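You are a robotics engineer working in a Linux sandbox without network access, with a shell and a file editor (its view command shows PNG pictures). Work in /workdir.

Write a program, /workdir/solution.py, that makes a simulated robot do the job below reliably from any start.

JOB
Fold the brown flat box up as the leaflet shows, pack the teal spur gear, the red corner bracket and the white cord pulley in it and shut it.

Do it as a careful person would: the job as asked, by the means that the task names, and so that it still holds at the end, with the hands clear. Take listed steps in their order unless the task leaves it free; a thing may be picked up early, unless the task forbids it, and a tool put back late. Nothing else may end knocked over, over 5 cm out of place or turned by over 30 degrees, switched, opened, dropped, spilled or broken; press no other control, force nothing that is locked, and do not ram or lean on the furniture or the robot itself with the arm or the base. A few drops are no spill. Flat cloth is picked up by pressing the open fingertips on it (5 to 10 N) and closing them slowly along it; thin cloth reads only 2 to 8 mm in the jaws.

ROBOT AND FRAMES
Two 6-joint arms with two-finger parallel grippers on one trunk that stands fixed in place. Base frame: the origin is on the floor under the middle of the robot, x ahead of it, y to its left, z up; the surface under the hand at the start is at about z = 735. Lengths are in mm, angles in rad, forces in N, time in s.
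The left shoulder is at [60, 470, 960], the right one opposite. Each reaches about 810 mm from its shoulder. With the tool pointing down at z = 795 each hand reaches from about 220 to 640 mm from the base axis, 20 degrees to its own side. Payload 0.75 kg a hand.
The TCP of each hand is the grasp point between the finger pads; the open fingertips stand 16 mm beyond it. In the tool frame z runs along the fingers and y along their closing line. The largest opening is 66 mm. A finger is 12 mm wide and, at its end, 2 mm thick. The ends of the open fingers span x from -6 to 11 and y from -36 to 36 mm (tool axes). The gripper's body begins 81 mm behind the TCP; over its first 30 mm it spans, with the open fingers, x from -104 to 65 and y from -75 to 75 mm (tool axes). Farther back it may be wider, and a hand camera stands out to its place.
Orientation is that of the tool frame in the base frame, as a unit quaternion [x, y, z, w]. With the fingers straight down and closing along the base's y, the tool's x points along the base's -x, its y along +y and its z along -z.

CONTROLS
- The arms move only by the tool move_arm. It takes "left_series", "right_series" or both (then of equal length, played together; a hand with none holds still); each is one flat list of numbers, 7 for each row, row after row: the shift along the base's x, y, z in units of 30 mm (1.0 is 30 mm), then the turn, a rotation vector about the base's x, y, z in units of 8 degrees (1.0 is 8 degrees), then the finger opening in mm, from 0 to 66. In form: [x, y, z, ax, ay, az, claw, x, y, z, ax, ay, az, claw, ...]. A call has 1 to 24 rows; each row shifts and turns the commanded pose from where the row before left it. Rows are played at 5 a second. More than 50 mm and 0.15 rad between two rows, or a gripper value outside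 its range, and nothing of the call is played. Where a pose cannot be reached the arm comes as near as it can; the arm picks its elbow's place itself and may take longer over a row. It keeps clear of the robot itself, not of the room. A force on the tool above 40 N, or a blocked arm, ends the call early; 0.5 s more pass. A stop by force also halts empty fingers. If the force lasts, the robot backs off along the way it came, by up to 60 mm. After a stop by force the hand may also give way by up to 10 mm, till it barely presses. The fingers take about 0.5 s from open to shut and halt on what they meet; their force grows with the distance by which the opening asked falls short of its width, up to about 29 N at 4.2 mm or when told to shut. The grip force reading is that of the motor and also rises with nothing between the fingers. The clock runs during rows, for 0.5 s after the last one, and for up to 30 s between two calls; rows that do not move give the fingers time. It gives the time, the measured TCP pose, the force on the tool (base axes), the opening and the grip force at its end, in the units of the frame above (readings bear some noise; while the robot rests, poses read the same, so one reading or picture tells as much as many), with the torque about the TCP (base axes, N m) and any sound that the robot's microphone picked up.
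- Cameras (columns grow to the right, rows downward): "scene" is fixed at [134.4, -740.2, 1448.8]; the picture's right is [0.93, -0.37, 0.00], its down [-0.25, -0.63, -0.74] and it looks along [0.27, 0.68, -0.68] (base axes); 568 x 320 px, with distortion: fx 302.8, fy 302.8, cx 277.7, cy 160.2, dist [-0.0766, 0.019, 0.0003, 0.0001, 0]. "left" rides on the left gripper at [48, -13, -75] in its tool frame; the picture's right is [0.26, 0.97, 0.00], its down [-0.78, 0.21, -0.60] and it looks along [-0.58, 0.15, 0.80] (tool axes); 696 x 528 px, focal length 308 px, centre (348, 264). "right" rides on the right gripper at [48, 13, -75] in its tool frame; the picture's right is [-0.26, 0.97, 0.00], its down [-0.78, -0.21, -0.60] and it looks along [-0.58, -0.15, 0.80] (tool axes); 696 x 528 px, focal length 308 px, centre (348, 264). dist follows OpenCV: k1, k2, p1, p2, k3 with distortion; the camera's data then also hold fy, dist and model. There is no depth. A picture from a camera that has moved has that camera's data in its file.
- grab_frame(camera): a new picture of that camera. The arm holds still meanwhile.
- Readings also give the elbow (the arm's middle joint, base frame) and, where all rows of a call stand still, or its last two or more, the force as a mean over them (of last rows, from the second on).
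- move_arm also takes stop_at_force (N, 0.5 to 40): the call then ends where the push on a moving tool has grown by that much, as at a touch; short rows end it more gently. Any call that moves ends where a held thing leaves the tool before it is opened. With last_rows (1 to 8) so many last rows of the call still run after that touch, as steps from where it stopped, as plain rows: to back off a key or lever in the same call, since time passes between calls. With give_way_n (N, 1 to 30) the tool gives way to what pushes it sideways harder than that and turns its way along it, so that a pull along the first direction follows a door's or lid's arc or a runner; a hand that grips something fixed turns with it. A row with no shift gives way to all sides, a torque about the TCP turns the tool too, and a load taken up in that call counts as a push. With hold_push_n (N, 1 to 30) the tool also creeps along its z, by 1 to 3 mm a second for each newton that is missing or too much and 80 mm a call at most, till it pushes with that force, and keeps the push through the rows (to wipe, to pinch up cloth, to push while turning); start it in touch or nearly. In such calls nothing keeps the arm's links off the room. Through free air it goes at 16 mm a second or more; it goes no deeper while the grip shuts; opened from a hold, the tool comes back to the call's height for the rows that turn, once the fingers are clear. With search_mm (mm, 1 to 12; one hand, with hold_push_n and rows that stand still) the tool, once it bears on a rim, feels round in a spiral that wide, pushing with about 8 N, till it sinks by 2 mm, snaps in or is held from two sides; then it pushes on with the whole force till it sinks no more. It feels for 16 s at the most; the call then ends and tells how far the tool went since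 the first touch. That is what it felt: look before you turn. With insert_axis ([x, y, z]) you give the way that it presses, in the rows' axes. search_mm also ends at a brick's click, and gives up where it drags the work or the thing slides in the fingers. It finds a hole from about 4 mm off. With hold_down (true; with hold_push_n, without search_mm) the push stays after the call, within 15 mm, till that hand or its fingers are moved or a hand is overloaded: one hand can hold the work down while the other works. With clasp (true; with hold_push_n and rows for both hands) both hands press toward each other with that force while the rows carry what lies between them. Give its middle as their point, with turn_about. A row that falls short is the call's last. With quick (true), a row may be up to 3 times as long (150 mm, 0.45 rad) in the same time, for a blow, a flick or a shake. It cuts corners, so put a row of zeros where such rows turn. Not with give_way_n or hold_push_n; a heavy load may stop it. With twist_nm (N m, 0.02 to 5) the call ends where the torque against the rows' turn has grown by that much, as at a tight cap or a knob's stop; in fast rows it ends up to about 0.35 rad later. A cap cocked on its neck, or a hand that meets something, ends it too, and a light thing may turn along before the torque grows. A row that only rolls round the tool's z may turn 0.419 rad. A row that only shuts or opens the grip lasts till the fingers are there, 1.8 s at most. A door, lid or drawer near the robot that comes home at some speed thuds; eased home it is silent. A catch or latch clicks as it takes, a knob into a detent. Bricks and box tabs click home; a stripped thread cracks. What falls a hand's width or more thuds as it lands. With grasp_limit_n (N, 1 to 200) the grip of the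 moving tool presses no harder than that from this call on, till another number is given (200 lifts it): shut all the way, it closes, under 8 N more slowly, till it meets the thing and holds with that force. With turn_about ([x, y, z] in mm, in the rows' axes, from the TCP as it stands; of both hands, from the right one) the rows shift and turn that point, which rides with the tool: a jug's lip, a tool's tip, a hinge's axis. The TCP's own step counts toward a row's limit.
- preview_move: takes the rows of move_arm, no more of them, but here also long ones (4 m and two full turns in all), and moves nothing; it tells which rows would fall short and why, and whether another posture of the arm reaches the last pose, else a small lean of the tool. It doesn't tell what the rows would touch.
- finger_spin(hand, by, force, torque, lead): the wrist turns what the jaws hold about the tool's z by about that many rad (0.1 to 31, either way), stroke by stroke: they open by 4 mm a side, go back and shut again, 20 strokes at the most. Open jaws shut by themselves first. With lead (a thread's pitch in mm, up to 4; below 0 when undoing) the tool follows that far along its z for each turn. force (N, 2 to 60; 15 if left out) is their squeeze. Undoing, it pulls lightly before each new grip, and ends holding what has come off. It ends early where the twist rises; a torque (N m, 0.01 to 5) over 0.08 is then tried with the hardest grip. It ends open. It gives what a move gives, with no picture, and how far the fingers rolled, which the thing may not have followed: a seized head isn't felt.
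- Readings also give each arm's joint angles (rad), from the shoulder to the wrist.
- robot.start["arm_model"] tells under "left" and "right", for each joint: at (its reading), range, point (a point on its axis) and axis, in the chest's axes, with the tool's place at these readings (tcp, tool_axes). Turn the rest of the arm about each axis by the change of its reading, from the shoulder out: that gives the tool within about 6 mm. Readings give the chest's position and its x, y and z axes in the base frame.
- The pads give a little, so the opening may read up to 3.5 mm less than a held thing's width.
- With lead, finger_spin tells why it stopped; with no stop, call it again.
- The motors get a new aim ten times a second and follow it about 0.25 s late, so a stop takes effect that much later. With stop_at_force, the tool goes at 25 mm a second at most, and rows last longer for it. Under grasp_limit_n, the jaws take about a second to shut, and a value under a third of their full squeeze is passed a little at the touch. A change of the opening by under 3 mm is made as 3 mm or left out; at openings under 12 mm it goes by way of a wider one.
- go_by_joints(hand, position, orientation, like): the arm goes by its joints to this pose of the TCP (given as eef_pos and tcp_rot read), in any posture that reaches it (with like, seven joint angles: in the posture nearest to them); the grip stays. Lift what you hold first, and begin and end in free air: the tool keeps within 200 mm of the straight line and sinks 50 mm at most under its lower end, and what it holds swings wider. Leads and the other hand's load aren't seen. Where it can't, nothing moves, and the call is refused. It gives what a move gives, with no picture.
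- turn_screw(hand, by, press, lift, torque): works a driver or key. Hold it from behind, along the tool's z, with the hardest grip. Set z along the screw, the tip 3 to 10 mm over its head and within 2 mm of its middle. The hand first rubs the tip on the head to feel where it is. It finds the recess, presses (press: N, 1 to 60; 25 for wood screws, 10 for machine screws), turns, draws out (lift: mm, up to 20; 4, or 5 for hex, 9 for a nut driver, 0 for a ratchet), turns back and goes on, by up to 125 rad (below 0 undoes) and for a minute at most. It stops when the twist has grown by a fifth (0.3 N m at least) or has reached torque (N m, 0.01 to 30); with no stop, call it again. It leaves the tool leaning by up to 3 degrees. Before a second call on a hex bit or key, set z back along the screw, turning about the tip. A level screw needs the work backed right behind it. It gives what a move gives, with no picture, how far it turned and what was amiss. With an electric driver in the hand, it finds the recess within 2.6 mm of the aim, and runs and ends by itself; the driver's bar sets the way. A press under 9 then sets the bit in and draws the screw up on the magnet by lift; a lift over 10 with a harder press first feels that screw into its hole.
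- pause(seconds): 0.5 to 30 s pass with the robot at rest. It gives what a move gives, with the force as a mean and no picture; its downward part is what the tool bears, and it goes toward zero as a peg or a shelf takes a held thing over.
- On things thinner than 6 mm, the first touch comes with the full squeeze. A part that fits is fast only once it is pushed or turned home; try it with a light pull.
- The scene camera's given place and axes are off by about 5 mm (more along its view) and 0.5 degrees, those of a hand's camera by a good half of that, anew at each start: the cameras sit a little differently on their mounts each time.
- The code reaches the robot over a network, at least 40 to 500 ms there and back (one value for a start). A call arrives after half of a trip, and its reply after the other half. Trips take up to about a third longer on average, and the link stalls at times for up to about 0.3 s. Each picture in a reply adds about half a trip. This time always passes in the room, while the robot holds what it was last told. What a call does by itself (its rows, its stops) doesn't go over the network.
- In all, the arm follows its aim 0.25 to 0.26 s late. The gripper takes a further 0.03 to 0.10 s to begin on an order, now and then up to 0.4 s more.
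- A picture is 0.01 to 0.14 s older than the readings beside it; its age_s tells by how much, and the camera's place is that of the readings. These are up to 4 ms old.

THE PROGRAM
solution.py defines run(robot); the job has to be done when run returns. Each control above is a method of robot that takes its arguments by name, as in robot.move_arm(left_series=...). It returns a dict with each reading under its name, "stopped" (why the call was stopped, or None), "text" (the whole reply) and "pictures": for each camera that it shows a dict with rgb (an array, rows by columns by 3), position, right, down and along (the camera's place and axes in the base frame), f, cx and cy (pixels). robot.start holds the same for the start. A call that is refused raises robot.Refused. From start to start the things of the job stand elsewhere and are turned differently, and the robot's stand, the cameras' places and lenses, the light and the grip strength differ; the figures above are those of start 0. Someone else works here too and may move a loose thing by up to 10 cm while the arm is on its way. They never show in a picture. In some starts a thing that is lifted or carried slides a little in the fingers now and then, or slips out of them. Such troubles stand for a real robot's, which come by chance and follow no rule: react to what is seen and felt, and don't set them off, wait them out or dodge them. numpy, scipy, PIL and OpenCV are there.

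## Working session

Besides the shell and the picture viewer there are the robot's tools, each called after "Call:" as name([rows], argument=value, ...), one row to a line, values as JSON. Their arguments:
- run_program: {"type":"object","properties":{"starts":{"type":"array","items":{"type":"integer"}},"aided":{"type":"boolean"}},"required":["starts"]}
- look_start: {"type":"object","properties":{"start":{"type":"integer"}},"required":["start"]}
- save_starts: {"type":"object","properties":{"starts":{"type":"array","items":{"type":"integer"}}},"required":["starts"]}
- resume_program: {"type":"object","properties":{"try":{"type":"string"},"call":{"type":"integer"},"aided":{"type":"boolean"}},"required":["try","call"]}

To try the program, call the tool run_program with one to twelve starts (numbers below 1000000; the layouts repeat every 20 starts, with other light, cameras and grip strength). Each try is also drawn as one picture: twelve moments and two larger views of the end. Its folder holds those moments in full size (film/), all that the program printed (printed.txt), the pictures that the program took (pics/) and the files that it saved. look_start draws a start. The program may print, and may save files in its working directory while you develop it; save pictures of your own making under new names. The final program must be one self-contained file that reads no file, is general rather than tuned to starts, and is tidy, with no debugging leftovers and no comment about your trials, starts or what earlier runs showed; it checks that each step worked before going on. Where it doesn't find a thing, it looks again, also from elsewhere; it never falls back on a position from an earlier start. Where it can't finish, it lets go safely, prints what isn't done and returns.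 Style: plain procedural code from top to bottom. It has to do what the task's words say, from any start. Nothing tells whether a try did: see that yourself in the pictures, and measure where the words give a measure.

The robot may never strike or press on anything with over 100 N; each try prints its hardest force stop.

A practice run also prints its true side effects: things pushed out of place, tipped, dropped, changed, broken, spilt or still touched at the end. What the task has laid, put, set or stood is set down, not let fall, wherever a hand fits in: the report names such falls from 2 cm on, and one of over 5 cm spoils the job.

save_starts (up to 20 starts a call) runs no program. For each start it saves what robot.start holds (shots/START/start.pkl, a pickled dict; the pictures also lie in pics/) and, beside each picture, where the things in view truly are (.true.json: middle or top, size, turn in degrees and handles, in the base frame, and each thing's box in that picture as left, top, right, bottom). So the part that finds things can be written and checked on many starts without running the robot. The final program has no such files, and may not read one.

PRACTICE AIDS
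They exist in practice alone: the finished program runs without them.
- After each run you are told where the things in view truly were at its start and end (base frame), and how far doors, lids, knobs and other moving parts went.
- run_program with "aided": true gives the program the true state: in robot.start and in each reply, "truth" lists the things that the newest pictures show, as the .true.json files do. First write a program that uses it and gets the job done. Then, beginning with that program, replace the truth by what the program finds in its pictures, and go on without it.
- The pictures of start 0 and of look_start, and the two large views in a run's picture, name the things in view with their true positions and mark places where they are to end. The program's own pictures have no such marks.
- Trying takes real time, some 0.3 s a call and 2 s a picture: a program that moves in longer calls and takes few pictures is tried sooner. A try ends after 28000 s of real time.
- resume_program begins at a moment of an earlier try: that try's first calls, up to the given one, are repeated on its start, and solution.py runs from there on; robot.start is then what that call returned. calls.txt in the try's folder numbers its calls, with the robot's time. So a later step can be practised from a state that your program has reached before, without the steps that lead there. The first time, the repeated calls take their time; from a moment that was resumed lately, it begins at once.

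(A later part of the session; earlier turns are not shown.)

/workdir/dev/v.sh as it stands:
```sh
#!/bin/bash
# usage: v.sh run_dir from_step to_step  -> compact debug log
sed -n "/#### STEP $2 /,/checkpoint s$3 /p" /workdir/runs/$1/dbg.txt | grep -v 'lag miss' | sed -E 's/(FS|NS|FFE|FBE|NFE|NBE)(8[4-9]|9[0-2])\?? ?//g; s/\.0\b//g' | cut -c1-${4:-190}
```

Call:
run_program(starts=[1,2,3,4,5,6,7,9,10,13], aided=true)

```text
start 1: the program ran to its end; ended at 1273 s after 471 calls; force stops 0; side effects: none; picture: runs/051_start1/film.png
truly, at the start (base frame, mm): brown flat box middle [395.0, -16.0, 736.0], turned 153.0 degrees; teal spur gear middle [349.0, 333.0, 743.0], turned 104.0 degrees; brown flat box inside top [395.0, -18.0, 738.0], turned 153.0 degrees; red corner bracket middle [526.0, 231.0, 743.0], turned -34.0 degrees; white cord pulley middle [376.0, 248.0, 743.0], turned -49.0 degrees; brown flat box inner wall middle [474.0, 137.0, 736.0], turned to -0.0 degrees (shut 90.0, open 0.0); brown flat box right side middle [290.0, 37.0, 736.0], turned to 0.0 degrees (shut 90.0, open 0.0); brown flat box right back ear middle [239.0, -63.0, 736.0], turned to 0.0 degrees (shut 90.0, open 0.0); brown flat box right front ear middle [341.0, 137.0, 736.0], turned to -0.0 degrees (shut 90.0, open 0.0); brown flat box wall top middle [460.0, 111.0, 736.0], turned to -0.0 degrees (shut 90.0, open 0.0); brown flat box back wall middle [344.0, -117.0, 736.0], turned to -0.0 degrees (shut 90.0, open 0.0); brown flat box front wall middle [447.0, 85.0, 736.0], turned to -0.0 degrees (shut 90.0, open 0.0); brown flat box right lid wing middle [197.0, -168.0, 736.0], turned to 0.0 degrees (shut 90.0, open 0.0); brown flat box lid middle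 [295.0, -214.0, 736.0], turned to -0.0 degrees (shut 90.0, open 0.0); brown flat box left side middle [501.0, -70.0, 736.0], turned to -0.0 degrees (shut 90.0, open 0.0); brown flat box left back ear middle [449.0, -170.0, 736.0], turned to 0.0 degrees (shut 90.0, open 0.0)
truly, at the end (base frame, mm): brown flat box wall top middle [374.0, 76.0, 790.0], turned to 85.5 degrees (shut 90.0, open 0.0); brown flat box right back ear middle [305.0, -89.0, 763.0], turned to 89.6 degrees (shut 90.0, open 0.0); brown flat box back wall middle [367.0, -95.0, 763.0], turned to 87.7 degrees (shut 90.0, open 0.0); brown flat box front wall middle [374.0, 79.0, 763.0], turned to 89.5 degrees (shut 90.0, open 0.0); brown flat box inner wall middle [374.0, 72.0, 764.0], turned to 93.7 degrees (shut 90.0, open 0.0); brown flat box lid flap middle [373.0, 67.0, 766.0], turned to 86.9 degrees (shut 90.0, open 0.0); brown flat box lid middle [370.0, -15.0, 789.0], turned to 92.8 degrees (shut 90.0, open 0.0); brown flat box right lid wing middle [285.0, -8.0, 768.0], turned to 95.4 degrees (shut 90.0, open 0.0); brown flat box right side middle [279.0, -4.0, 763.0], turned to 89.3 degrees (shut 90.0, open 0.0); brown flat box left lid wing middle [455.0, -15.0, 768.0], turned to 97.0 degrees (shut 90.0, open 0.0); brown flat box left side middle [462.0, -11.0, 763.0], turned to 89.3 degrees (shut 90.0, open 0.0)
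truly, parts that move: brown flat box inner wall turns from 90 (shut) to 0 (open) degrees: -0 at the start, -0 to 124 on the way, 93.7 at the end; brown flat box right side turns from 90 (shut) to 0 (open) degrees: 0 at the start, 0 to 144.8 on the way, 89.3 at the end; brown flat box right back ear turns from 90 (shut) to 0 (open) degrees: 0 at the start, -23.7 to 146.6 on the way, 89.6 at the end; brown flat box right front ear turns from 90 (shut) to 0 (open) degrees: -0 at the start, -23.7 to 146.7 on the way, 89.6 at the end; brown flat box wall top turns from 90 (shut) to 0 (open) degrees: -0 at the start, -0.1 to 85.7 on the way, 85.5 at the end; brown flat box back wall turns from 90 (shut) to 0 (open) degrees: -0 at the start, -1.9 to 90.5 on the way, 87.7 at the end; brown flat box front wall turns from 90 (shut) to 0 (open) degrees: -0 at the start, -1.2 to 90.6 on the way, 89.5 at the end; brown flat box right lid wing turns from 90 (shut) to 0 (open) degrees: 0 at the start, -0.2 to 162.2 on the way, 95.4 at the end

start 2: the program ran to its end; ended at 1064 s after 437 calls; force stops 0; side effects: none; picture: runs/051_start2/film.png
truly, at the start (base frame, mm): brown flat box middle [450.0, -174.0, 736.0], turned 177.0 degrees; teal spur gear middle [376.0, 187.0, 743.0], turned -83.0 degrees; brown flat box inside top [450.0, -175.0, 738.0], turned 177.0 degrees; red corner bracket middle [464.0, 91.0, 743.0], turned -105.0 degrees; white cord pulley middle [568.0, 148.0, 743.0], turned 25.0 degrees; brown flat box inner wall middle [458.0, -1.0, 736.0], turned to -0.0 degrees (shut 90.0, open 0.0); brown flat box right side middle [332.0, -168.0, 736.0], turned to 0.0 degrees (shut 90.0, open 0.0); brown flat box right front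 ear middle [337.0, -55.0, 736.0], turned to -0.0 degrees (shut 90.0, open 0.0); brown flat box wall top middle [457.0, -31.0, 736.0], turned to -0.0 degrees (shut 90.0, open 0.0); brown flat box right back ear middle [326.0, -280.0, 736.0], turned to 0.0 degrees (shut 90.0, open 0.0); brown flat box front wall middle [455.0, -60.0, 736.0], turned to -0.0 degrees (shut 90.0, open 0.0); brown flat box back wall middle [444.0, -287.0, 736.0], turned to -0.0 degrees (shut 90.0, open 0.0); brown flat box left side middle [568.0, -179.0, 736.0], turned to 0.0 degrees (shut 90.0, open 0.0); brown flat box right lid wing middle [331.0, -393.0, 736.0], turned to 0.0 degrees (shut 90.0, open 0.0); brown flat box left front ear middle [573.0, -67.0, 736.0], turned to -0.0 degrees (shut 90.0, open 0.0); brown flat box lid middle [439.0, -395.0, 736.0], turned to 0.0 degrees (shut 90.0, open 0.0)
truly, at the end (base frame, mm): brown flat box middle [371.0, -61.0, 737.0], turned 178.0 degrees; teal spur gear middle [608.0, 210.0, 743.0], turned -66.0 degrees; brown flat box inside top [371.0, -62.0, 738.0], turned 178.0 degrees; red corner bracket middle [506.0, 199.0, 743.0], turned -31.0 degrees; white cord pulley middle [568.0, 148.0, 743.0], turned 25.0 degrees; brown flat box right lid wing middle [255.0, -281.0, 737.0], turned to 0.1 degrees (shut 90.0, open 0.0); brown flat box lid middle [362.0, -282.0, 736.0], turned to 0.0 degrees (shut 90.0, open 0.0); brown flat box lid flap middle [358.0, -385.0, 737.0], turned to 0.0 degrees (shut 90.0, open 0.0); brown flat box right back ear middle [303.0, -143.0, 766.0], turned to 86.0 degrees (shut 90.0, open 0.0); brown flat box back wall middle [366.0, -174.0, 737.0], turned to -0.0 degrees (shut 90.0, open 0.0); brown flat box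 left lid wing middle [470.0, -289.0, 737.0], turned to 0.1 degrees (shut 90.0, open 0.0); brown flat box left back ear middle [432.0, -148.0, 765.0], turned to 86.3 degrees (shut 90.0, open 0.0); brown flat box inner wall middle [377.0, 105.0, 763.0], turned to 20.6 degrees (shut 90.0, open 0.0); brown flat box right side middle [277.0, -57.0, 763.0], turned to 84.6 degrees (shut 90.0, open 0.0); brown flat box wall top middle [376.0, 81.0, 746.0], turned to 8.0 degrees (shut 90.0, open 0.0); brown flat box right front ear middle [309.0, 27.0, 766.0], turned to 86.4 degrees (shut 90.0, open 0.0)
truly, parts that move: brown flat box inner wall turns from 90 (shut) to 0 (open) degrees: -0 at the start, -0 to 41.9 on the way, 20.6 at the end; brown flat box right side turns from 90 (shut) to 0 (open) degrees: 0 at the start, 0 to 145.9 on the way, 84.6 at the end; brown flat box right front ear turns from 90 (shut) to 0 (open) degrees: -0 at the start, -26.6 to 146.9 on the way, 86.4 at the end; brown flat box wall top turns from 90 (shut) to 0 (open) degrees: -0 at the start, -0.1 to 20 on the way, 8 at the end; brown flat box right back ear turns from 90 (shut) to 0 (open) degrees: 0 at the start, -26.6 to 146.5 on the way, 86 at the end; brown flat box front wall turns from 90 (shut) to 0 (open) degrees: -0 at the start, -2.3 to 23.2 on the way, 9.1 at the end; brown flat box back wall turns from 90 (shut) to 0 (open) degrees: -0 at the start, -0.9 to 0.4 on the way, -0 at the end; brown flat box left side turns from 90 (shut) to 0 (open) degrees: 0 at the start, 0 to 147.3 on the way, 85.3 at the end

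start 3: the program ran to its end; ended at 1224 s after 486 calls; force stops 0; side effects: none; picture: runs/051_start3/film.png
truly, at the start (base frame, mm): brown flat box middle [394.0, -111.0, 736.0], turned -162.0 degrees; teal spur gear middle [310.0, 184.0, 743.0], turned 67.0 degrees; brown flat box inside top [395.0, -113.0, 738.0], turned -162.0 degrees; red corner bracket middle [501.0, 269.0, 743.0], turned -143.0 degrees; white cord pulley middle [514.0, 100.0, 743.0], turned -59.0 degrees; brown flat box right side middle [282.0, -148.0, 736.0], turned to 0.0 degrees (shut 90.0, open 0.0); brown flat box front wall middle [359.0, -4.0, 736.0], turned to -0.0 degrees (shut 90.0, open 0.0); brown flat box right front ear middle [247.0, -41.0, 736.0], turned to -0.0 degrees (shut 90.0, open 0.0); brown flat box wall top middle [349.0, 25.0, 736.0], turned to -0.0 degrees (shut 90.0, open 0.0); brown flat box back wall middle [430.0, -219.0, 736.0], turned to -0.0 degrees (shut 90.0, open 0.0); brown flat box right back ear middle [317.0, -255.0, 736.0], turned to 0.0 degrees (shut 90.0, open 0.0); brown flat box inner wall middle [340.0, 53.0, 736.0], turned to -0.0 degrees (shut 90.0, open 0.0); brown flat box left side middle [507.0, -74.0, 736.0], turned to 0.0 degrees (shut 90.0, open 0.0); brown flat box left front ear middle [471.0, 33.0, 736.0], turned to -0.0 degrees (shut 90.0, open 0.0); brown flat box left back ear middle [542.0, -181.0, 736.0], turned to 0.0 degrees (shut 90.0, open 0.0); brown flat box lid middle [464.0, -321.0, 736.0], turned to 0.0 degrees (shut 90.0, open 0.0)
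truly, at the end (base frame, mm): brown flat box right back ear middle [300.0, -87.0, 763.0], turned to 89.5 degrees (shut 90.0, open 0.0); brown flat box wall top middle [366.0, 79.0, 790.0], turned to 88.7 degrees (shut 90.0, open 0.0); brown flat box back wall middle [363.0, -93.0, 763.0], turned to 87.7 degrees (shut 90.0, open 0.0); brown flat box front wall middle [366.0, 82.0, 763.0], turned to 89.5 degrees (shut 90.0, open 0.0); brown flat box inner wall middle [366.0, 75.0, 764.0], turned to 90.5 degrees (shut 90.0, open 0.0); brown flat box lid flap middle [366.0, 70.0, 763.0], turned to 86.1 degrees (shut 90.0, open 0.0); brown flat box lid middle [364.0, -12.0, 787.0], turned to 93.7 degrees (shut 90.0, open 0.0); brown flat box right lid wing middle [280.0, -7.0, 767.0], turned to 96.5 degrees (shut 90.0, open 0.0); brown flat box right side middle [273.0, -3.0, 763.0], turned to 89.5 degrees (shut 90.0, open 0.0); brown flat box left lid wing middle [449.0, -11.0, 767.0], turned to 96.1 degrees (shut 90.0, open 0.0); brown flat box left side middle [456.0, -7.0, 763.0], turned to 89.5 degrees (shut 90.0, open 0.0)
truly, parts that move: brown flat box right side turns from 90 (shut) to 0 (open) degrees: 0 at the start, 0 to 144.7 on the way, 89.5 at the end; brown flat box front wall turns from 90 (shut) to 0 (open) degrees: -0 at the start, -0.9 to 90.6 on the way, 89.5 at the end; brown flat box right front ear turns from 90 (shut) to 0 (open) degrees: -0 at the start, -23.3 to 147 on the way, 89.6 at the end; brown flat box wall top turns from 90 (shut) to 0 (open) degrees: -0 at the start, -0.1 to 89 on the way, 88.7 at the end; brown flat box back wall turns from 90 (shut) to 0 (open) degrees: -0 at the start, -1.7 to 90.5 on the way, 87.7 at the end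; brown flat box right back ear turns from 90 (shut) to 0 (open) degrees: 0 at the start, -23.3 to 146.4 on the way, 89.5 at the end; brown flat box inner wall turns from 90 (shut) to 0 (open) degrees: -0 at the start, -0 to 122.3 on the way, 90.5 at the end; brown flat box left side turns from 90 (shut) to 0 (open) degrees: 0 at the start, 0 to 152.2 on the way, 89.5 at the end

start 4: the program ran to its end; ended at 302 s after 149 calls; force stops 0; side effects: none; picture: runs/051_start4/film.png
truly, at the start (base frame, mm): brown flat box middle [474.0, -172.0, 736.0], turned 160.0 degrees; teal spur gear middle [355.0, 204.0, 743.0], turned 53.0 degrees; brown flat box inside top [473.0, -174.0, 738.0], turned 160.0 degrees; red corner bracket middle [306.0, 21.0, 743.0], turned 19.0 degrees; white cord pulley middle [537.0, 82.0, 743.0], turned 159.0 degrees; brown flat box back wall middle [434.0, -279.0, 736.0], turned to -0.0 degrees (shut 90.0, open 0.0); brown flat box right back ear middle [324.0, -237.0, 736.0], turned to 0.0 degrees (shut 90.0, open 0.0); brown flat box right side middle [363.0, -131.0, 736.0], turned to 0.0 degrees (shut 90.0, open 0.0); brown flat box lid middle [397.0, -380.0, 736.0], turned to 0.0 degrees (shut 90.0, open 0.0); brown flat box left back ear middle [545.0, -319.0, 736.0], turned to 0.0 degrees (shut 90.0, open 0.0); brown flat box right lid wing middle [295.0, -345.0, 736.0], turned to 0.0 degrees (shut 90.0, open 0.0); brown flat box left side middle [585.0, -214.0, 736.0], turned to 0.0 degrees (shut 90.0, open 0.0); brown flat box left lid wing middle [496.0, -421.0, 736.0], turned to 0.0 degrees (shut 90.0, open 0.0); brown flat box front wall middle [514.0, -66.0, 736.0], turned to -0.0 degrees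 (shut 90.0, open 0.0); brown flat box right front ear middle [403.0, -26.0, 736.0], turned to -0.0 degrees (shut 90.0, open 0.0); brown flat box wall top middle [524.0, -38.0, 736.0], turned to -0.0 degrees (shut 90.0, open 0.0)
truly, at the end (base frame, mm): brown flat box middle [410.0, -105.0, 737.0], turned 169.0 degrees; brown flat box inside top [410.0, -107.0, 738.0], turned 169.0 degrees; red corner bracket middle [291.0, 243.0, 743.0], turned -45.0 degrees; white cord pulley middle [561.0, 128.0, 743.0], turned 162.0 degrees; brown flat box right lid wing middle [262.0, -306.0, 737.0], turned to 0.1 degrees (shut 90.0, open 0.0); brown flat box lid middle [369.0, -322.0, 736.0], turned to 0.0 degrees (shut 90.0, open 0.0); brown flat box right back ear middle [273.0, -194.0, 737.0], turned to 0.0 degrees (shut 90.0, open 0.0); brown flat box lid flap middle [350.0, -424.0, 737.0], turned to 0.1 degrees (shut 90.0, open 0.0); brown flat box back wall middle [389.0, -216.0, 736.0], turned to 0.0 degrees (shut 90.0, open 0.0); brown flat box left lid wing middle [474.0, -346.0, 737.0], turned to 0.1 degrees (shut 90.0, open 0.0); brown flat box right side middle [294.0, -83.0, 737.0], turned to 0.0 degrees (shut 90.0, open 0.0); brown flat box left back ear middle [505.0, -238.0, 737.0], turned to 0.0 degrees (shut 90.0, open 0.0); brown flat box right front ear middle [315.0, 27.0, 737.0], turned to 0.0 degrees (shut 90.0, open 0.0); brown flat box inner wall middle [442.0, 65.0, 737.0], turned to 0.1 degrees (shut 90.0, open 0.0); brown flat box wall top middle [437.0, 36.0, 737.0], turned to -0.1 degrees (shut 90.0, open 0.0); brown flat box left side middle [526.0, -127.0, 737.0], turned to 0.0 degrees (shut 90.0, open 0.0)
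truly, parts that move: brown flat box back wall turns from 90 (shut) to 0 (open) degrees: -0 at the start, -0 to -0 on the way, 0 at the end; brown flat box right back ear turns from 90 (shut) to 0 (open) degrees: 0 at the start, 0 to 0 on the way, 0 at the end; brown flat box right side turns from 90 (shut) to 0 (open) degrees: 0 at the start, 0 to 0 on the way, 0 at the end; brown flat box lid turns from 90 (shut) to 0 (open) degrees: 0 at the start, 0 to 0 on the way, 0 at the end; brown flat box left back ear turns from 90 (shut) to 0 (open) degrees: 0 at the start, 0 to 0 on the way, 0 at the end; brown flat box right lid wing turns from 90 (shut) to 0 (open) degrees: 0 at the start, 0 to 0.1 on the way, 0.1 at the end; brown flat box left side turns from 90 (shut) to 0 (open) degrees: 0 at the start, 0 to 0 on the way, 0 at the end; brown flat box left lid wing turns from 90 (shut) to 0 (open) degrees: 0 at the start, 0 to 0.1 on the way, 0.1 at the end

start 5: the program ran to its end; ended at 1215 s after 482 calls; force stops 0; side effects: none; picture: runs/051_start5/film.png
truly, at the start (base frame, mm): brown flat box middle [438.0, -76.0, 736.0], turned 179.0 degrees; teal spur gear middle [458.0, 176.0, 743.0], turned -166.0 degrees; brown flat box inside top [438.0, -78.0, 738.0], turned 179.0 degrees; white cord pulley middle [593.0, 210.0, 743.0], turned -149.0 degrees; brown flat box right side middle [320.0, -74.0, 736.0], turned to 0.0 degrees (shut 90.0, open 0.0); brown flat box right front ear middle [322.0, 38.0, 736.0], turned to -0.0 degrees (shut 90.0, open 0.0); brown flat box right back ear middle [319.0, -187.0, 736.0], turned to 0.0 degrees (shut 90.0, open 0.0); brown flat box front wall middle [440.0, 37.0, 736.0], turned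 to -0.0 degrees (shut 90.0, open 0.0); brown flat box back wall middle [437.0, -190.0, 736.0], turned to -0.0 degrees (shut 90.0, open 0.0); brown flat box inner wall middle [441.0, 96.0, 736.0], turned to -0.0 degrees (shut 90.0, open 0.0); brown flat box wall top middle [441.0, 67.0, 736.0], turned to -0.0 degrees (shut 90.0, open 0.0); brown flat box left side middle [557.0, -78.0, 736.0], turned to 0.0 degrees (shut 90.0, open 0.0); brown flat box right lid wing middle [327.0, -299.0, 736.0], turned to 0.0 degrees (shut 90.0, open 0.0); brown flat box left front ear middle [558.0, 34.0, 736.0], turned to -0.0 degrees (shut 90.0, open 0.0); brown flat box lid middle [435.0, -298.0, 736.0], turned to 0.0 degrees (shut 90.0, open 0.0); brown flat box left back ear middle [555.0, -191.0, 736.0], turned to 0.0 degrees (shut 90.0, open 0.0)
truly, at the end (base frame, mm): brown flat box middle [371.0, -5.0, 736.0], turned 180.0 degrees; brown flat box right back ear middle [308.0, -88.0, 763.0], turned to 89.5 degrees (shut 90.0, open 0.0); brown flat box wall top middle [371.0, 78.0, 790.0], turned to 89.0 degrees (shut 90.0, open 0.0); brown flat box back wall middle [370.0, -93.0, 763.0], turned to 87.7 degrees (shut 90.0, open 0.0); brown flat box front wall middle [371.0, 82.0, 763.0], turned to 89.5 degrees (shut 90.0, open 0.0); brown flat box inner wall middle [371.0, 75.0, 764.0], turned to 90.2 degrees (shut 90.0, open 0.0); brown flat box lid flap middle [371.0, 70.0, 764.0], turned to 86.4 degrees (shut 90.0, open 0.0); brown flat box lid middle [371.0, -12.0, 788.0], turned to 93.4 degrees (shut 90.0, open 0.0); brown flat box right lid wing middle [286.0, -8.0, 767.0], turned to 96.2 degrees (shut 90.0, open 0.0); brown flat box right side middle [279.0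, -4.0, 763.0], turned to 89.5 degrees (shut 90.0, open 0.0); brown flat box left lid wing middle [455.0, -10.0, 767.0], turned to 96.6 degrees (shut 90.0, open 0.0); brown flat box left side middle [462.0, -6.0, 763.0], turned to 89.5 degrees (shut 90.0, open 0.0)
truly, parts that move: brown flat box right side turns from 90 (shut) to 0 (open) degrees: 0 at the start, 0 to 146.7 on the way, 89.5 at the end; brown flat box right front ear turns from 90 (shut) to 0 (open) degrees: -0 at the start, -27.9 to 146.9 on the way, 89.6 at the end; brown flat box right back ear turns from 90 (shut) to 0 (open) degrees: 0 at the start, -27.9 to 147.4 on the way, 89.5 at the end; brown flat box front wall turns from 90 (shut) to 0 (open) degrees: -0 at the start, -1.3 to 90.5 on the way, 89.5 at the end; brown flat box back wall turns from 90 (shut) to 0 (open) degrees: -0 at the start, -1.6 to 90.5 on the way, 87.7 at the end; brown flat box inner wall turns from 90 (shut) to 0 (open) degrees: -0 at the start, -0 to 122.1 on the way, 90.2 at the end; brown flat box wall top turns from 90 (shut) to 0 (open) degrees: -0 at the start, -0.1 to 90.4 on the way, 89 at the end; brown flat box left side turns from 90 (shut) to 0 (open) degrees: 0 at the start, 0 to 147.5 on the way, 89.5 at the end

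start 6: the program ran to its end; ended at 1387 s after 485 calls; force stops 0; side effects: none; picture: runs/051_start6/film.png
truly, at the start (base frame, mm): brown flat box middle [468.0, -201.0, 736.0], turned 179.0 degrees; teal spur gear middle [446.0, 144.0, 743.0], turned -86.0 degrees; brown flat box inside top [468.0, -203.0, 738.0], turned 179.0 degrees; red corner bracket middle [332.0, 23.0, 743.0], turned 152.0 degrees; white cord pulley middle [577.0, 158.0, 743.0], turned 102.0 degrees; brown flat box right side middle [350.0, -198.0, 736.0], turned to 0.0 degrees (shut 90.0, open 0.0); brown flat box right back ear middle [347.0, -311.0, 736.0], turned to 0.0 degrees (shut 90.0, open 0.0); brown flat box back wall middle [465.0, -314.0, 736.0], turned to -0.0 degrees (shut 90.0, open 0.0); brown flat box right front ear middle [353.0, -86.0, 736.0], turned to -0.0 degrees (shut 90.0, open 0.0); brown flat box front wall middle [471.0, -88.0, 736.0], turned to -0.0 degrees (shut 90.0, open 0.0); brown flat box right lid wing middle [355.0, -423.0, 736.0], turned to 0.0 degrees (shut 90.0, open 0.0); brown flat box inner wall middle [472.0, -29.0, 736.0], turned to -0.0 degrees (shut 90.0, open 0.0); brown flat box lid middle [463.0, -422.0, 736.0], turned to 0.0 degrees (shut 90.0, open 0.0); brown flat box left side middle [586.0, -204.0, 736.0], turned to 0.0 degrees (shut 90.0, open 0.0); brown flat box wall top middle [472.0, -58.0, 736.0], turned to -0.0 degrees (shut 90.0, open 0.0); brown flat box left back ear middle [583.0, -317.0, 736.0], turned to 0.0 degrees (shut 90.0, open 0.0)
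truly, at the end (base frame, mm): brown flat box wall top middle [364.0, 75.0, 789.0], turned to 94.1 degrees (shut 90.0, open 0.0); brown flat box right back ear middle [300.0, -91.0, 763.0], turned to 89.5 degrees (shut 90.0, open 0.0); brown flat box back wall middle [362.0, -96.0, 763.0], turned to 87.7 degrees (shut 90.0, open 0.0); brown flat box front wall middle [364.0, 78.0, 763.0], turned to 89.5 degrees (shut 90.0, open 0.0); brown flat box inner wall middle [364.0, 71.0, 763.0], turned to 85.1 degrees (shut 90.0, open 0.0); brown flat box lid flap middle [364.0, 67.0, 763.0], turned to 86.0 degrees (shut 90.0, open 0.0); brown flat box lid middle [363.0, -16.0, 787.0], turned to 93.7 degrees (shut 90.0, open 0.0); brown flat box right lid wing middle [278.0, -12.0, 767.0], turned to 97.5 degrees (shut 90.0, open 0.0); brown flat box right side middle [271.0, -8.0, 763.0], turned to 89.8 degrees (shut 90.0, open 0.0); brown flat box left lid wing middle [447.0, -14.0, 767.0], turned to 97.8 degrees (shut 90.0, open 0.0); brown flat box left side middle [454.0, -10.0, 763.0], turned to 90.1 degrees (shut 90.0, open 0.0)
truly, parts that move: brown flat box right side turns from 90 (shut) to 0 (open) degrees: 0 at the start, 0 to 146.2 on the way, 89.8 at the end; brown flat box right back ear turns from 90 (shut) to 0 (open) degrees: 0 at the start, -27.4 to 147.3 on the way, 89.5 at the end; brown flat box back wall turns from 90 (shut) to 0 (open) degrees: -0 at the start, -2 to 90.5 on the way, 87.7 at the end; brown flat box right front ear turns from 90 (shut) to 0 (open) degrees: -0 at the start, -27.5 to 147.2 on the way, 89.6 at the end; brown flat box front wall turns from 90 (shut) to 0 (open) degrees: -0 at the start, -2 to 90.5 on the way, 89.5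 at the end; brown flat box right lid wing turns from 90 (shut) to 0 (open) degrees: 0 at the start, 0 to 163.8 on the way, 97.5 at the end; brown flat box inner wall turns from 90 (shut) to 0 (open) degrees: -0 at the start, -0 to 109.6 on the way, 85.1 at the end; brown flat box lid turns from 90 (shut) to 0 (open) degrees: 0 at the start, -0.6 to 93.7 on the way, 93.7 at the end

start 7: the program ran to its end; ended at 1156 s after 482 calls; force stops 0; side effects: none; picture: runs/051_start7/film.png
truly, at the start (base frame, mm): brown flat box middle [448.0, -131.0, 736.0], turned 177.0 degrees; teal spur gear middle [629.0, 121.0, 743.0], turned -133.0 degrees; brown flat box inside top [448.0, -133.0, 738.0], turned 177.0 degrees; red corner bracket middle [435.0, 132.0, 743.0], turned 83.0 degrees; white cord pulley middle [323.0, 256.0, 743.0], turned 12.0 degrees; brown flat box right side middle [330.0, -126.0, 736.0], turned to 0.0 degrees (shut 90.0, open 0.0); brown flat box inner wall middle [456.0, 41.0, 736.0], turned to -0.0 degrees (shut 90.0, open 0.0); brown flat box right front ear middle [335.0, -13.0, 736.0], turned to -0.0 degrees (shut 90.0, open 0.0); brown flat box wall top middle [454.0, 12.0, 736.0], turned to -0.0 degrees (shut 90.0, open 0.0); brown flat box right back ear middle [325.0, -238.0, 736.0], turned to 0.0 degrees (shut 90.0, open 0.0); brown flat box front wall middle [453.0, -18.0, 736.0], turned to -0.0 degrees (shut 90.0, open 0.0); brown flat box back wall middle [443.0, -244.0, 736.0], turned to -0.0 degrees (shut 90.0, open 0.0); brown flat box left side middle [566.0, -137.0, 736.0], turned to 0.0 degrees (shut 90.0, open 0.0); brown flat box left front ear middle [571.0, -24.0, 736.0], turned to -0.0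 degrees (shut 90.0, open 0.0); brown flat box right lid wing middle [330.0, -351.0, 736.0], turned to 0.0 degrees (shut 90.0, open 0.0); brown flat box lid middle [438.0, -352.0, 736.0], turned to 0.0 degrees (shut 90.0, open 0.0)
truly, at the end (base frame, mm): brown flat box middle [361.0, 89.0, 736.0], turned 173.0 degrees; teal spur gear middle [317.0, 32.0, 746.0], turned -180.0 degrees; brown flat box inside top [361.0, 87.0, 738.0], turned 173.0 degrees; red corner bracket middle [355.0, 31.0, 746.0], turned 83.0 degrees; white cord pulley middle [396.0, 20.0, 746.0], turned -19.0 degrees; brown flat box wall top middle [371.0, 172.0, 790.0], turned to 75.5 degrees (shut 90.0, open 0.0); brown flat box lid flap middle [342.0, -67.0, 949.0], turned to 50.2 degrees (shut 90.0, open 0.0); brown flat box inner wall middle [371.0, 168.0, 765.0], turned to 103.5 degrees (shut 90.0, open 0.0); brown flat box lid middle [343.0, -57.0, 852.0], turned to 29.6 degrees (shut 90.0, open 0.0); brown flat box right side middle [270.0, 100.0, 763.0], turned to 89.6 degrees (shut 90.0, open 0.0); brown flat box left lid wing middle [429.0, -49.0, 861.0], turned to 97.8 degrees (shut 90.0, open 0.0); brown flat box left side middle [452.0, 78.0, 763.0], turned to 89.6 degrees (shut 90.0, open 0.0); brown flat box right back ear middle [289.0, 12.0, 763.0], turned to 86.6 degrees (shut 90.0, open 0.0); brown flat box back wall middle [348.0, -16.0, 755.0], turned to 44.4 degrees (shut 90.0, open 0.0); brown flat box left back ear middle [413.0, -3.0, 763.0], turned to 86.4 degrees (shut 90.0, open 0.0)
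truly, parts that move: brown flat box right side turns from 90 (shut) to 0 (open) degrees: 0 at the start, 0 to 146.2 on the way, 89.6 at the end; brown flat box inner wall turns from 90 (shut) to 0 (open) degrees: -0 at the start, -0 to 123.3 on the way, 103.5 at the end; brown flat box right front ear turns from 90 (shut) to 0 (open) degrees: -0 at the start, -27.4 to 146.6 on the way, 89.6 at the end; brown flat box wall top turns from 90 (shut) to 0 (open) degrees: -0 at the start, -0.1 to 92.6 on the way, 75.5 at the end; brown flat box right back ear turns from 90 (shut) to 0 (open) degrees: 0 at the start, -27.3 to 146.7 on the way, 86.6 at the end; brown flat box front wall turns from 90 (shut) to 0 (open) degrees: -0 at the start, -2.3 to 90.6 on the way, 89.7 at the end; brown flat box back wall turns from 90 (shut) to 0 (open) degrees: -0 at the start, -1.7 to 90.5 on the way, 44.4 at the end; brown flat box left side turns from 90 (shut) to 0 (open) degrees: 0 at the start, 0 to 150.6 on the way, 89.6 at the end

start 9: the program ran to its end; ended at 1229 s after 479 calls; force stops 0; side effects: none; picture: runs/051_start9/film.png
truly, at the start (base frame, mm): brown flat box middle [346.0, -61.0, 736.0], turned 175.0 degrees; teal spur gear middle [264.0, 234.0, 743.0], turned -113.0 degrees; brown flat box inside top [346.0, -63.0, 738.0], turned 175.0 degrees; red corner bracket middle [381.0, 215.0, 743.0], turned 30.0 degrees; white cord pulley middle [456.0, 172.0, 743.0], turned 156.0 degrees; brown flat box front wall middle [357.0, 51.0, 736.0], turned to -0.0 degrees (shut 90.0, open 0.0); brown flat box right side middle [229.0, -50.0, 736.0], turned to 0.0 degrees (shut 90.0, open 0.0); brown flat box back wall middle [336.0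, -174.0, 736.0], turned to -0.0 degrees (shut 90.0, open 0.0); brown flat box left side middle [464.0, -72.0, 736.0], turned to 0.0 degrees (shut 90.0, open 0.0); brown flat box wall top middle [359.0, 81.0, 736.0], turned to -0.0 degrees (shut 90.0, open 0.0); brown flat box right front ear middle [239.0, 62.0, 736.0], turned to -0.0 degrees (shut 90.0, open 0.0); brown flat box left front ear middle [474.0, 40.0, 736.0], turned to -0.0 degrees (shut 90.0, open 0.0); brown flat box right back ear middle [218.0, -162.0, 736.0], turned to 0.0 degrees (shut 90.0, open 0.0); brown flat box left back ear middle [453.0, -184.0, 736.0], turned to 0.0 degrees (shut 90.0, open 0.0); brown flat box inner wall middle [362.0, 110.0, 736.0], turned to -0.0 degrees (shut 90.0, open 0.0); brown flat box lid middle [326.0, -282.0, 736.0], turned to 0.0 degrees (shut 90.0, open 0.0)
truly, at the end (base frame, mm): brown flat box wall top middle [374.0, 87.0, 790.0], turned to 89.0 degrees (shut 90.0, open 0.0); brown flat box right back ear middle [310.0, -80.0, 763.0], turned to 89.5 degrees (shut 90.0, open 0.0); brown flat box front wall middle [374.0, 90.0, 763.0], turned to 89.5 degrees (shut 90.0, open 0.0); brown flat box back wall middle [372.0, -84.0, 763.0], turned to 87.7 degrees (shut 90.0, open 0.0); brown flat box inner wall middle [374.0, 83.0, 764.0], turned to 90.2 degrees (shut 90.0, open 0.0); brown flat box lid flap middle [374.0, 79.0, 765.0], turned to 86.7 degrees (shut 90.0, open 0.0); brown flat box right side middle [282.0, 4.0, 763.0], turned to 89.4 degrees (shut 90.0, open 0.0); brown flat box right lid wing middle [287.0, 0.0, 768.0], turned to 93.5 degrees (shut 90.0, open 0.0); brown flat box lid middle [373.0, -4.0, 788.0], turned to 93.1 degrees (shut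 90.0, open 0.0); brown flat box left lid wing middle [458.0, -1.0, 768.0], turned to 95.2 degrees (shut 90.0, open 0.0); brown flat box left side middle [465.0, 2.0, 763.0], turned to 89.4 degrees (shut 90.0, open 0.0)
truly, parts that move: brown flat box front wall turns from 90 (shut) to 0 (open) degrees: -0 at the start, -0.3 to 90.5 on the way, 89.5 at the end; brown flat box right side turns from 90 (shut) to 0 (open) degrees: 0 at the start, 0 to 146.4 on the way, 89.4 at the end; brown flat box back wall turns from 90 (shut) to 0 (open) degrees: -0 at the start, -1.7 to 90.5 on the way, 87.7 at the end; brown flat box left side turns from 90 (shut) to 0 (open) degrees: 0 at the start, 0 to 147.6 on the way, 89.4 at the end; brown flat box wall top turns from 90 (shut) to 0 (open) degrees: -0 at the start, -0.1 to 89.4 on the way, 89 at the end; brown flat box right front ear turns from 90 (shut) to 0 (open) degrees: -0 at the start, -27.9 to 146.7 on the way, 89.6 at the end; brown flat box left front ear turns from 90 (shut) to 0 (open) degrees: -0 at the start, -31 to 147.2 on the way, 89.6 at the end; brown flat box right back ear turns from 90 (shut) to 0 (open) degrees: 0 at the start, -27.9 to 146.6 on the way, 89.5 at the end

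start 10: the program ran to its end; ended at 1244 s after 476 calls; force stops 0; side effects: none; picture: runs/051_start10/film.png
truly, at the start (base frame, mm): brown flat box middle [340.0, -31.0, 736.0], turned -168.0 degrees; teal spur gear middle [476.0, 249.0, 743.0], turned -40.0 degrees; brown flat box inside top [340.0, -33.0, 738.0], turned -168.0 degrees; red corner bracket middle [373.0, 292.0, 743.0], turned 169.0 degrees; white cord pulley middle [249.0, 208.0, 743.0], turned -43.0 degrees; brown flat box back wall middle [363.0, -142.0, 736.0], turned to -0.0 degrees (shut 90.0, open 0.0); brown flat box right side middle [224.0, -56.0, 736.0], turned to 0.0 degrees (shut 90.0, open 0.0); brown flat box left side middle [455.0, -7.0, 736.0], turned to 0.0 degrees (shut 90.0, open 0.0); brown flat box right back ear middle [248.0, -166.0, 736.0], turned to 0.0 degrees (shut 90.0, open 0.0); brown flat box left back ear middle [479.0, -117.0, 736.0], turned to 0.0 degrees (shut 90.0, open 0.0); brown flat box front wall middle [316.0, 79.0, 736.0], turned to -0.0 degrees (shut 90.0, open 0.0); brown flat box lid middle [386.0, -248.0, 736.0], turned to 0.0 degrees (shut 90.0, open 0.0); brown flat box wall top middle [310.0, 109.0, 736.0], turned to -0.0 degrees (shut 90.0, open 0.0); brown flat box right front ear middle [201.0, 54.0, 736.0], turned to -0.0 degrees (shut 90.0, open 0.0); brown flat box left front ear middle [432.0, 103.0, 736.0], turned to -0.0 degrees (shut 90.0, open 0.0); brown flat box right lid wing middle [281.0, -274.0, 736.0], turned to 0.0 degrees (shut 90.0, open 0.0)
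truly, at the end (base frame, mm): brown flat box middle [374.0, -1.0, 736.0], turned -179.0 degrees; brown flat box right back ear middle [312.0, -85.0, 763.0], turned to 89.5 degrees (shut 90.0, open 0.0); brown flat box wall top middle [373.0, 83.0, 789.0], turned to 91.4 degrees (shut 90.0, open 0.0); brown flat box back wall middle [375.0, -88.0, 763.0], turned to 87.7 degrees (shut 90.0, open 0.0); brown flat box front wall middle [373.0, 86.0, 763.0], turned to 89.5 degrees (shut 90.0, open 0.0); brown flat box inner wall middle [373.0, 79.0, 763.0], turned to 87.8 degrees (shut 90.0, open 0.0); brown flat box lid flap middle [373.0, 75.0, 764.0], turned to 86.3 degrees (shut 90.0, open 0.0); brown flat box right lid wing middle [289.0, -6.0, 767.0], turned to 95.6 degrees (shut 90.0, open 0.0); brown flat box lid middle [374.0, -8.0, 788.0], turned to 93.5 degrees (shut 90.0, open 0.0); brown flat box right side middle [282.0, -2.0, 763.0], turned to 89.5 degrees (shut 90.0, open 0.0); brown flat box left side middle [466.0, 0.0, 763.0], turned to 89.5 degrees (shut 90.0, open 0.0)
truly, parts that move: brown flat box back wall turns from 90 (shut) to 0 (open) degrees: -0 at the start, -1.7 to 90.5 on the way, 87.7 at the end; brown flat box right side turns from 90 (shut) to 0 (open) degrees: 0 at the start, 0 to 146.7 on the way, 89.5 at the end; brown flat box left side turns from 90 (shut) to 0 (open) degrees: 0 at the start, 0 to 147 on the way, 89.5 at the end; brown flat box right back ear turns from 90 (shut) to 0 (open) degrees: 0 at the start, -27.9 to 146.5 on the way, 89.5 at the end; brown flat box left back ear turns from 90 (shut) to 0 (open) degrees: 0 at the start, -28.2 to 147 on the way, 89.5 at the end; brown flat box front wall turns from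 90 (shut) to 0 (open) degrees: -0 at the start, -0.8 to 90.6 on the way, 89.5 at the end; brown flat box lid turns from 90 (shut) to 0 (open) degrees: 0 at the start, -0.6 to 93.5 on the way, 93.5 at the end; brown flat box wall top turns from 90 (shut) to 0 (open) degrees: -0 at the start, -0.2 to 91.6 on the way, 91.4 at the end

start 13: the program ran to its end; ended at 1306 s after 504 calls; force stops 0; side effects: none; picture: runs/051_start13/film.png
truly, at the start (base frame, mm): brown flat box middle [414.0, -66.0, 736.0], turned 144.0 degrees; teal spur gear middle [417.0, 180.0, 743.0], turned 139.0 degrees; brown flat box inside top [413.0, -68.0, 738.0], turned 144.0 degrees; red corner bracket middle [404.0, 273.0, 743.0], turned 131.0 degrees; white cord pulley middle [273.0, 159.0, 743.0], turned 113.0 degrees; brown flat box back wall middle [346.0, -158.0, 736.0], turned to -0.0 degrees (shut 90.0, open 0.0); brown flat box right back ear middle [252.0, -87.0, 736.0], turned to 0.0 degrees (shut 90.0, open 0.0); brown flat box right side middle [319.0, 4.0, 736.0], turned to 0.0 degrees (shut 90.0, open 0.0); brown flat box lid middle [282.0, -244.0, 736.0], turned to -0.0 degrees (shut 90.0, open 0.0); brown flat box left back ear middle [442.0, -227.0, 736.0], turned to 0.0 degrees (shut 90.0, open 0.0); brown flat box left side middle [509.0, -137.0, 736.0], turned to -0.0 degrees (shut 90.0, open 0.0); brown flat box front wall middle [481.0, 25.0, 736.0], turned to -0.0 degrees (shut 90.0, open 0.0); brown flat box right front ear middle [386.0, 94.0, 736.0], turned to -0.0 degrees (shut 90.0, open 0.0); brown flat box left lid wing middle [367.0, -311.0, 736.0], turned to 0.0 degrees (shut 90.0, open 0.0); brown flat box wall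 top middle [499.0, 49.0, 736.0], turned to -0.0 degrees (shut 90.0, open 0.0); brown flat box left front ear middle [575.0, -46.0, 736.0], turned to -0.0 degrees (shut 90.0, open 0.0)
truly, at the end (base frame, mm): brown flat box middle [374.0, -5.0, 736.0], turned 179.0 degrees; brown flat box right back ear middle [310.0, -88.0, 763.0], turned to 89.5 degrees (shut 90.0, open 0.0); brown flat box back wall middle [372.0, -93.0, 763.0], turned to 87.7 degrees (shut 90.0, open 0.0); brown flat box wall top middle [375.0, 78.0, 789.0], turned to 94.3 degrees (shut 90.0, open 0.0); brown flat box front wall middle [375.0, 81.0, 763.0], turned to 89.5 degrees (shut 90.0, open 0.0); brown flat box inner wall middle [375.0, 74.0, 763.0], turned to 84.9 degrees (shut 90.0, open 0.0); brown flat box lid flap middle [375.0, 70.0, 765.0], turned to 86.5 degrees (shut 90.0, open 0.0); brown flat box lid middle [374.0, -13.0, 788.0], turned to 93.2 degrees (shut 90.0, open 0.0); brown flat box right lid wing middle [288.0, -8.0, 768.0], turned to 92.6 degrees (shut 90.0, open 0.0); brown flat box right side middle [282.0, -4.0, 763.0], turned to 89.8 degrees (shut 90.0, open 0.0); brown flat box left side middle [465.0, -7.0, 763.0], turned to 90.0 degrees (shut 90.0, open 0.0)
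truly, parts that move: brown flat box back wall turns from 90 (shut) to 0 (open) degrees: -0 at the start, -1.5 to 90.5 on the way, 87.7 at the end; brown flat box right back ear turns from 90 (shut) to 0 (open) degrees: 0 at the start, -23.4 to 147.4 on the way, 89.5 at the end; brown flat box right side turns from 90 (shut) to 0 (open) degrees: 0 at the start, 0 to 144.7 on the way, 89.8 at the end; brown flat box lid turns from 90 (shut) to 0 (open) degrees: -0 at the start, -0.6 to 93.2 on the way, 93.2 at the end; brown flat box left back ear turns from 90 (shut) to 0 (open) degrees: 0 at the start, -51.1 to 146.8 on the way, 89.5 at the end; brown flat box left side turns from 90 (shut) to 0 (open) degrees: -0 at the start, -0 to 152.8 on the way, 90 at the end; brown flat box front wall turns from 90 (shut) to 0 (open) degrees: -0 at the start, -2.1 to 90.5 on the way, 89.5 at the end; brown flat box right front ear turns from 90 (shut) to 0 (open) degrees: -0 at the start, -23.4 to 146.7 on the way, 89.6 at the end
```

```bash
cd /workdir
grep -c . runs/051_start*/dbg.txt | tr '\n' ' '; echo; grep -H 'TROUBLE\|EXC\|RESULT . False\|look.*False' runs/051_start*/dbg.txt | cut -c10-140; dev/v.sh 051_start4 1 1 150 | grep 'look\|slid' | sed 's/ T\[/ T[/'
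```

```text
runs/051_start1/dbg.txt:206 runs/051_start10/dbg.txt:218 runs/051_start13/dbg.txt:222 runs/051_start2/dbg.txt:161 runs/051_start3/dbg.txt:211 runs/051_start4/dbg.txt:56 runs/051_start5/dbg.txt:214 runs/051_start6/dbg.txt:222 runs/051_start7/dbg.txt:227 runs/051_start9/dbg.txt:219 
start10/dbg.txt:look left False 42 E[370.2,-15.3,0.4 FS85 NS83 FFE83 FBE88 NFE83 NBE87 FW90 WT112 IW90 BW36 L16 FW93 NW90 FL55] T[3
start10/dbg.txt:look left False 54 E[370.2,-15.3,0.4 FS85 NS83 FFE83 FBE88 NFE83 NBE87 FW90 WT112 IW90 BW36 L16 FW93 NW90 FL55] T[3
start10/dbg.txt:look left False 52 E[370.9,-14.9,0.5 FS85 NS83 FFE83 FBE88 NFE83 NBE87 FW90 WT116 IW90 BW37 L16 FW93 NW93 FL56] T[3
start10/dbg.txt:look left False 35 E[370.9,-14.9,0.5 FS85 NS83 FFE83 FBE88 NFE83 NBE87 FW90 WT116 IW90 BW37 L16 FW93 NW93 FL56] T[3
start10/dbg.txt:look left False 59 E[370.9,-14.2,0.5 FS86 NS83 FFE83 FBE88 NFE83 NBE87 FW89 WT121 IW90 BW37 L16 FW94 NW93 FL56] T[3
start10/dbg.txt:look left False 45 E[370.9,-14.2,0.5 FS86 NS83 FFE83 FBE88 NFE83 NBE87 FW89 WT121 IW90 BW37 L16 FW94 NW93 FL56] T[3
start10/dbg.txt:look left False 32 E[371.3,-14.5,0.5 FS86 NS84 FFE83 FBE88 NFE83 NBE87 FW89 WT127 IW94 BW37 L15 FW94 NW93 FL57] T[3
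start10/dbg.txt:look left False 35 E[371.3,-14.5,0.5 FS86 NS84 FFE83 FBE88 NFE83 NBE87 FW89 WT127 IW94 BW37 L15 FW94 NW93 FL57] T[3
start10/dbg.txt:look left False 39 E[371.1,-14.8,0.5 FS86 NS84 FFE83 FBE88 NFE83 NBE87 FW89 WT129 IW92 BW90 L90 FW94 NW93 FL90] T[3
start10/dbg.txt:look left False 38 E[371.1,-14.8,0.5 FS86 NS84 FFE83 FBE88 NFE83 NBE87 FW89 WT129 IW92 BW90 L90 FW94 NW93 FL90] T[3
start13/dbg.txt:look left False 56 E[372.1,-20.9,-2.1 FS88 NS84 FFE84 FBE88 NFE83 NBE87 FW89 WT112 IW90 BW37 L12 FW95 NW98 FL57] T[
start13/dbg.txt:look left False 55 E[372.1,-20.9,-2.1 FS88 NS84 FFE84 FBE88 NFE83 NBE87 FW89 WT112 IW90 BW37 L12 FW95 NW98 FL57] T[
start13/dbg.txt:look left False 55 E[371.9,-19.3,-1.9 FS88 NS84 FFE83 FBE88 NFE83 NBE87 FW89 WT117 IW90 BW37 L13 FW95 NW98 FL57] T[
start13/dbg.txt:look left False 59 E[371.5,-19.9,-1.7 FS88 NS84 FFE84 FBE87 NFE84 NBE87 FW89 WT108 IW80 BW90 L90 FW95 NW98 FL90] T[
start2/dbg.txt:TROUBLE roll_front_wall () the inner wall does not come off the mat T[371,-13,0 FS85 NS85 FFE87 FBE87 NFE87 NBE86 FW
start2/dbg.txt:TROUBLE roll_front_wall () the inner wall does not come off the mat T[373,-25,0 FS85 NS85 FFE87 FBE86 NFE87 NBE86 FW
start2/dbg.txt:TROUBLE roll_front_wall () the inner wall does not come off the mat T[374,-36,-1 FS85 NS85 FFE87 FBE86 NFE86 NBE86 F
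start2/dbg.txt:TROUBLE roll_front_wall () the inner wall does not come off the mat T[373,-46,-1 FS85 NS85 FFE87 FBE86 NFE86 NBE86 F
start2/dbg.txt:#### RESULT 5 False E[369.4,-57.9,-2.3 FS85 NS85 FFE88 FBE83 NFE86 NBE85] T[371,-61,-2 FS85? NS85 FFE87? FBE86 NFE86
start4/dbg.txt:#### RESULT 1 False E[406.0,-90.0,-10.0 ] T[410,-105,-11 ]
start5/dbg.txt:look left False 56 E[373.8,-16.1,-1.0 FS86 NS84 FFE83 FBE87 NFE83 NBE87 FW90 WT105 IW82 BW37 L15 FW91 NW94 FL52] T[3
start5/dbg.txt:look left False 47 E[373.9,-15.9,-0.8 FS86 NS84 FFE84 FBE86 NFE84 NBE87 FW90 WT106 IW82 BW90 L90 FW92 NW93 FL90] T[3
start7/dbg.txt:#### RESULT 9 False E[361.3,90.8,-6.6 FS87 NS84 FFE85 FBE86 NFE84 NBE87 FW89 WT105 IW82 BW54 L19 FW95 NW98 FL89] T[3
start9/dbg.txt:look right False 58 E[349.2,-61.7,-5.3 ] T[346,-61,-5 ]
look right True 99 E[476,-166.9,-20 ] T[474,-172,-20 ]
slid l -102.4,182.7,14.8 e -16.5,28.2,-8.4 F12 r -43,-173.3,5.4 e -15.8,23.4,-2.4 F29 T[417,-124,-11 ]
CL slide
look right True 99 E[422.9,-137.9,-12.8 ] T[421,-143,-13 ]
slid l -18.2,166.4,3.7 e -8.6,17.6,0.7 F14 r -3.9,-183.4,5.3 e -10,15.6,-2.3 F30 T[414,-116,-11 ]
CL slide
look right True 100 E[418.7,-126.2,-12.5 ] T[417,-132,-13 ]
slid l -11.8,163.2,3.7 e -9.2,12.9,0.7 F13 r -5.7,-187.8,5.2 e -7.1,12,-2.2 F28 T[413,-112,-11 ]
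CL slide
look right True 99 E[416.4,-119.9,-12.4 ] T[415,-125,-13 ]
slid l -17,168.8,3.3 e -4.4,7.5,0.6 F13 r -1.7,-185.3,5.3 e -6,7.5,-2.3 F26 T[409,-104,-10 ]
CL slide
look right True 99 E[412.2,-105.2,-10.8 ] T[411,-110,-11 ]
slid l -9,159.3,2.9 e -3.4,5.7,0.5 F16 r -3.1,-196.4,5.3 e -4.8,6,-2.3 F26 T[408,-102,-10 ]
CL slide
```

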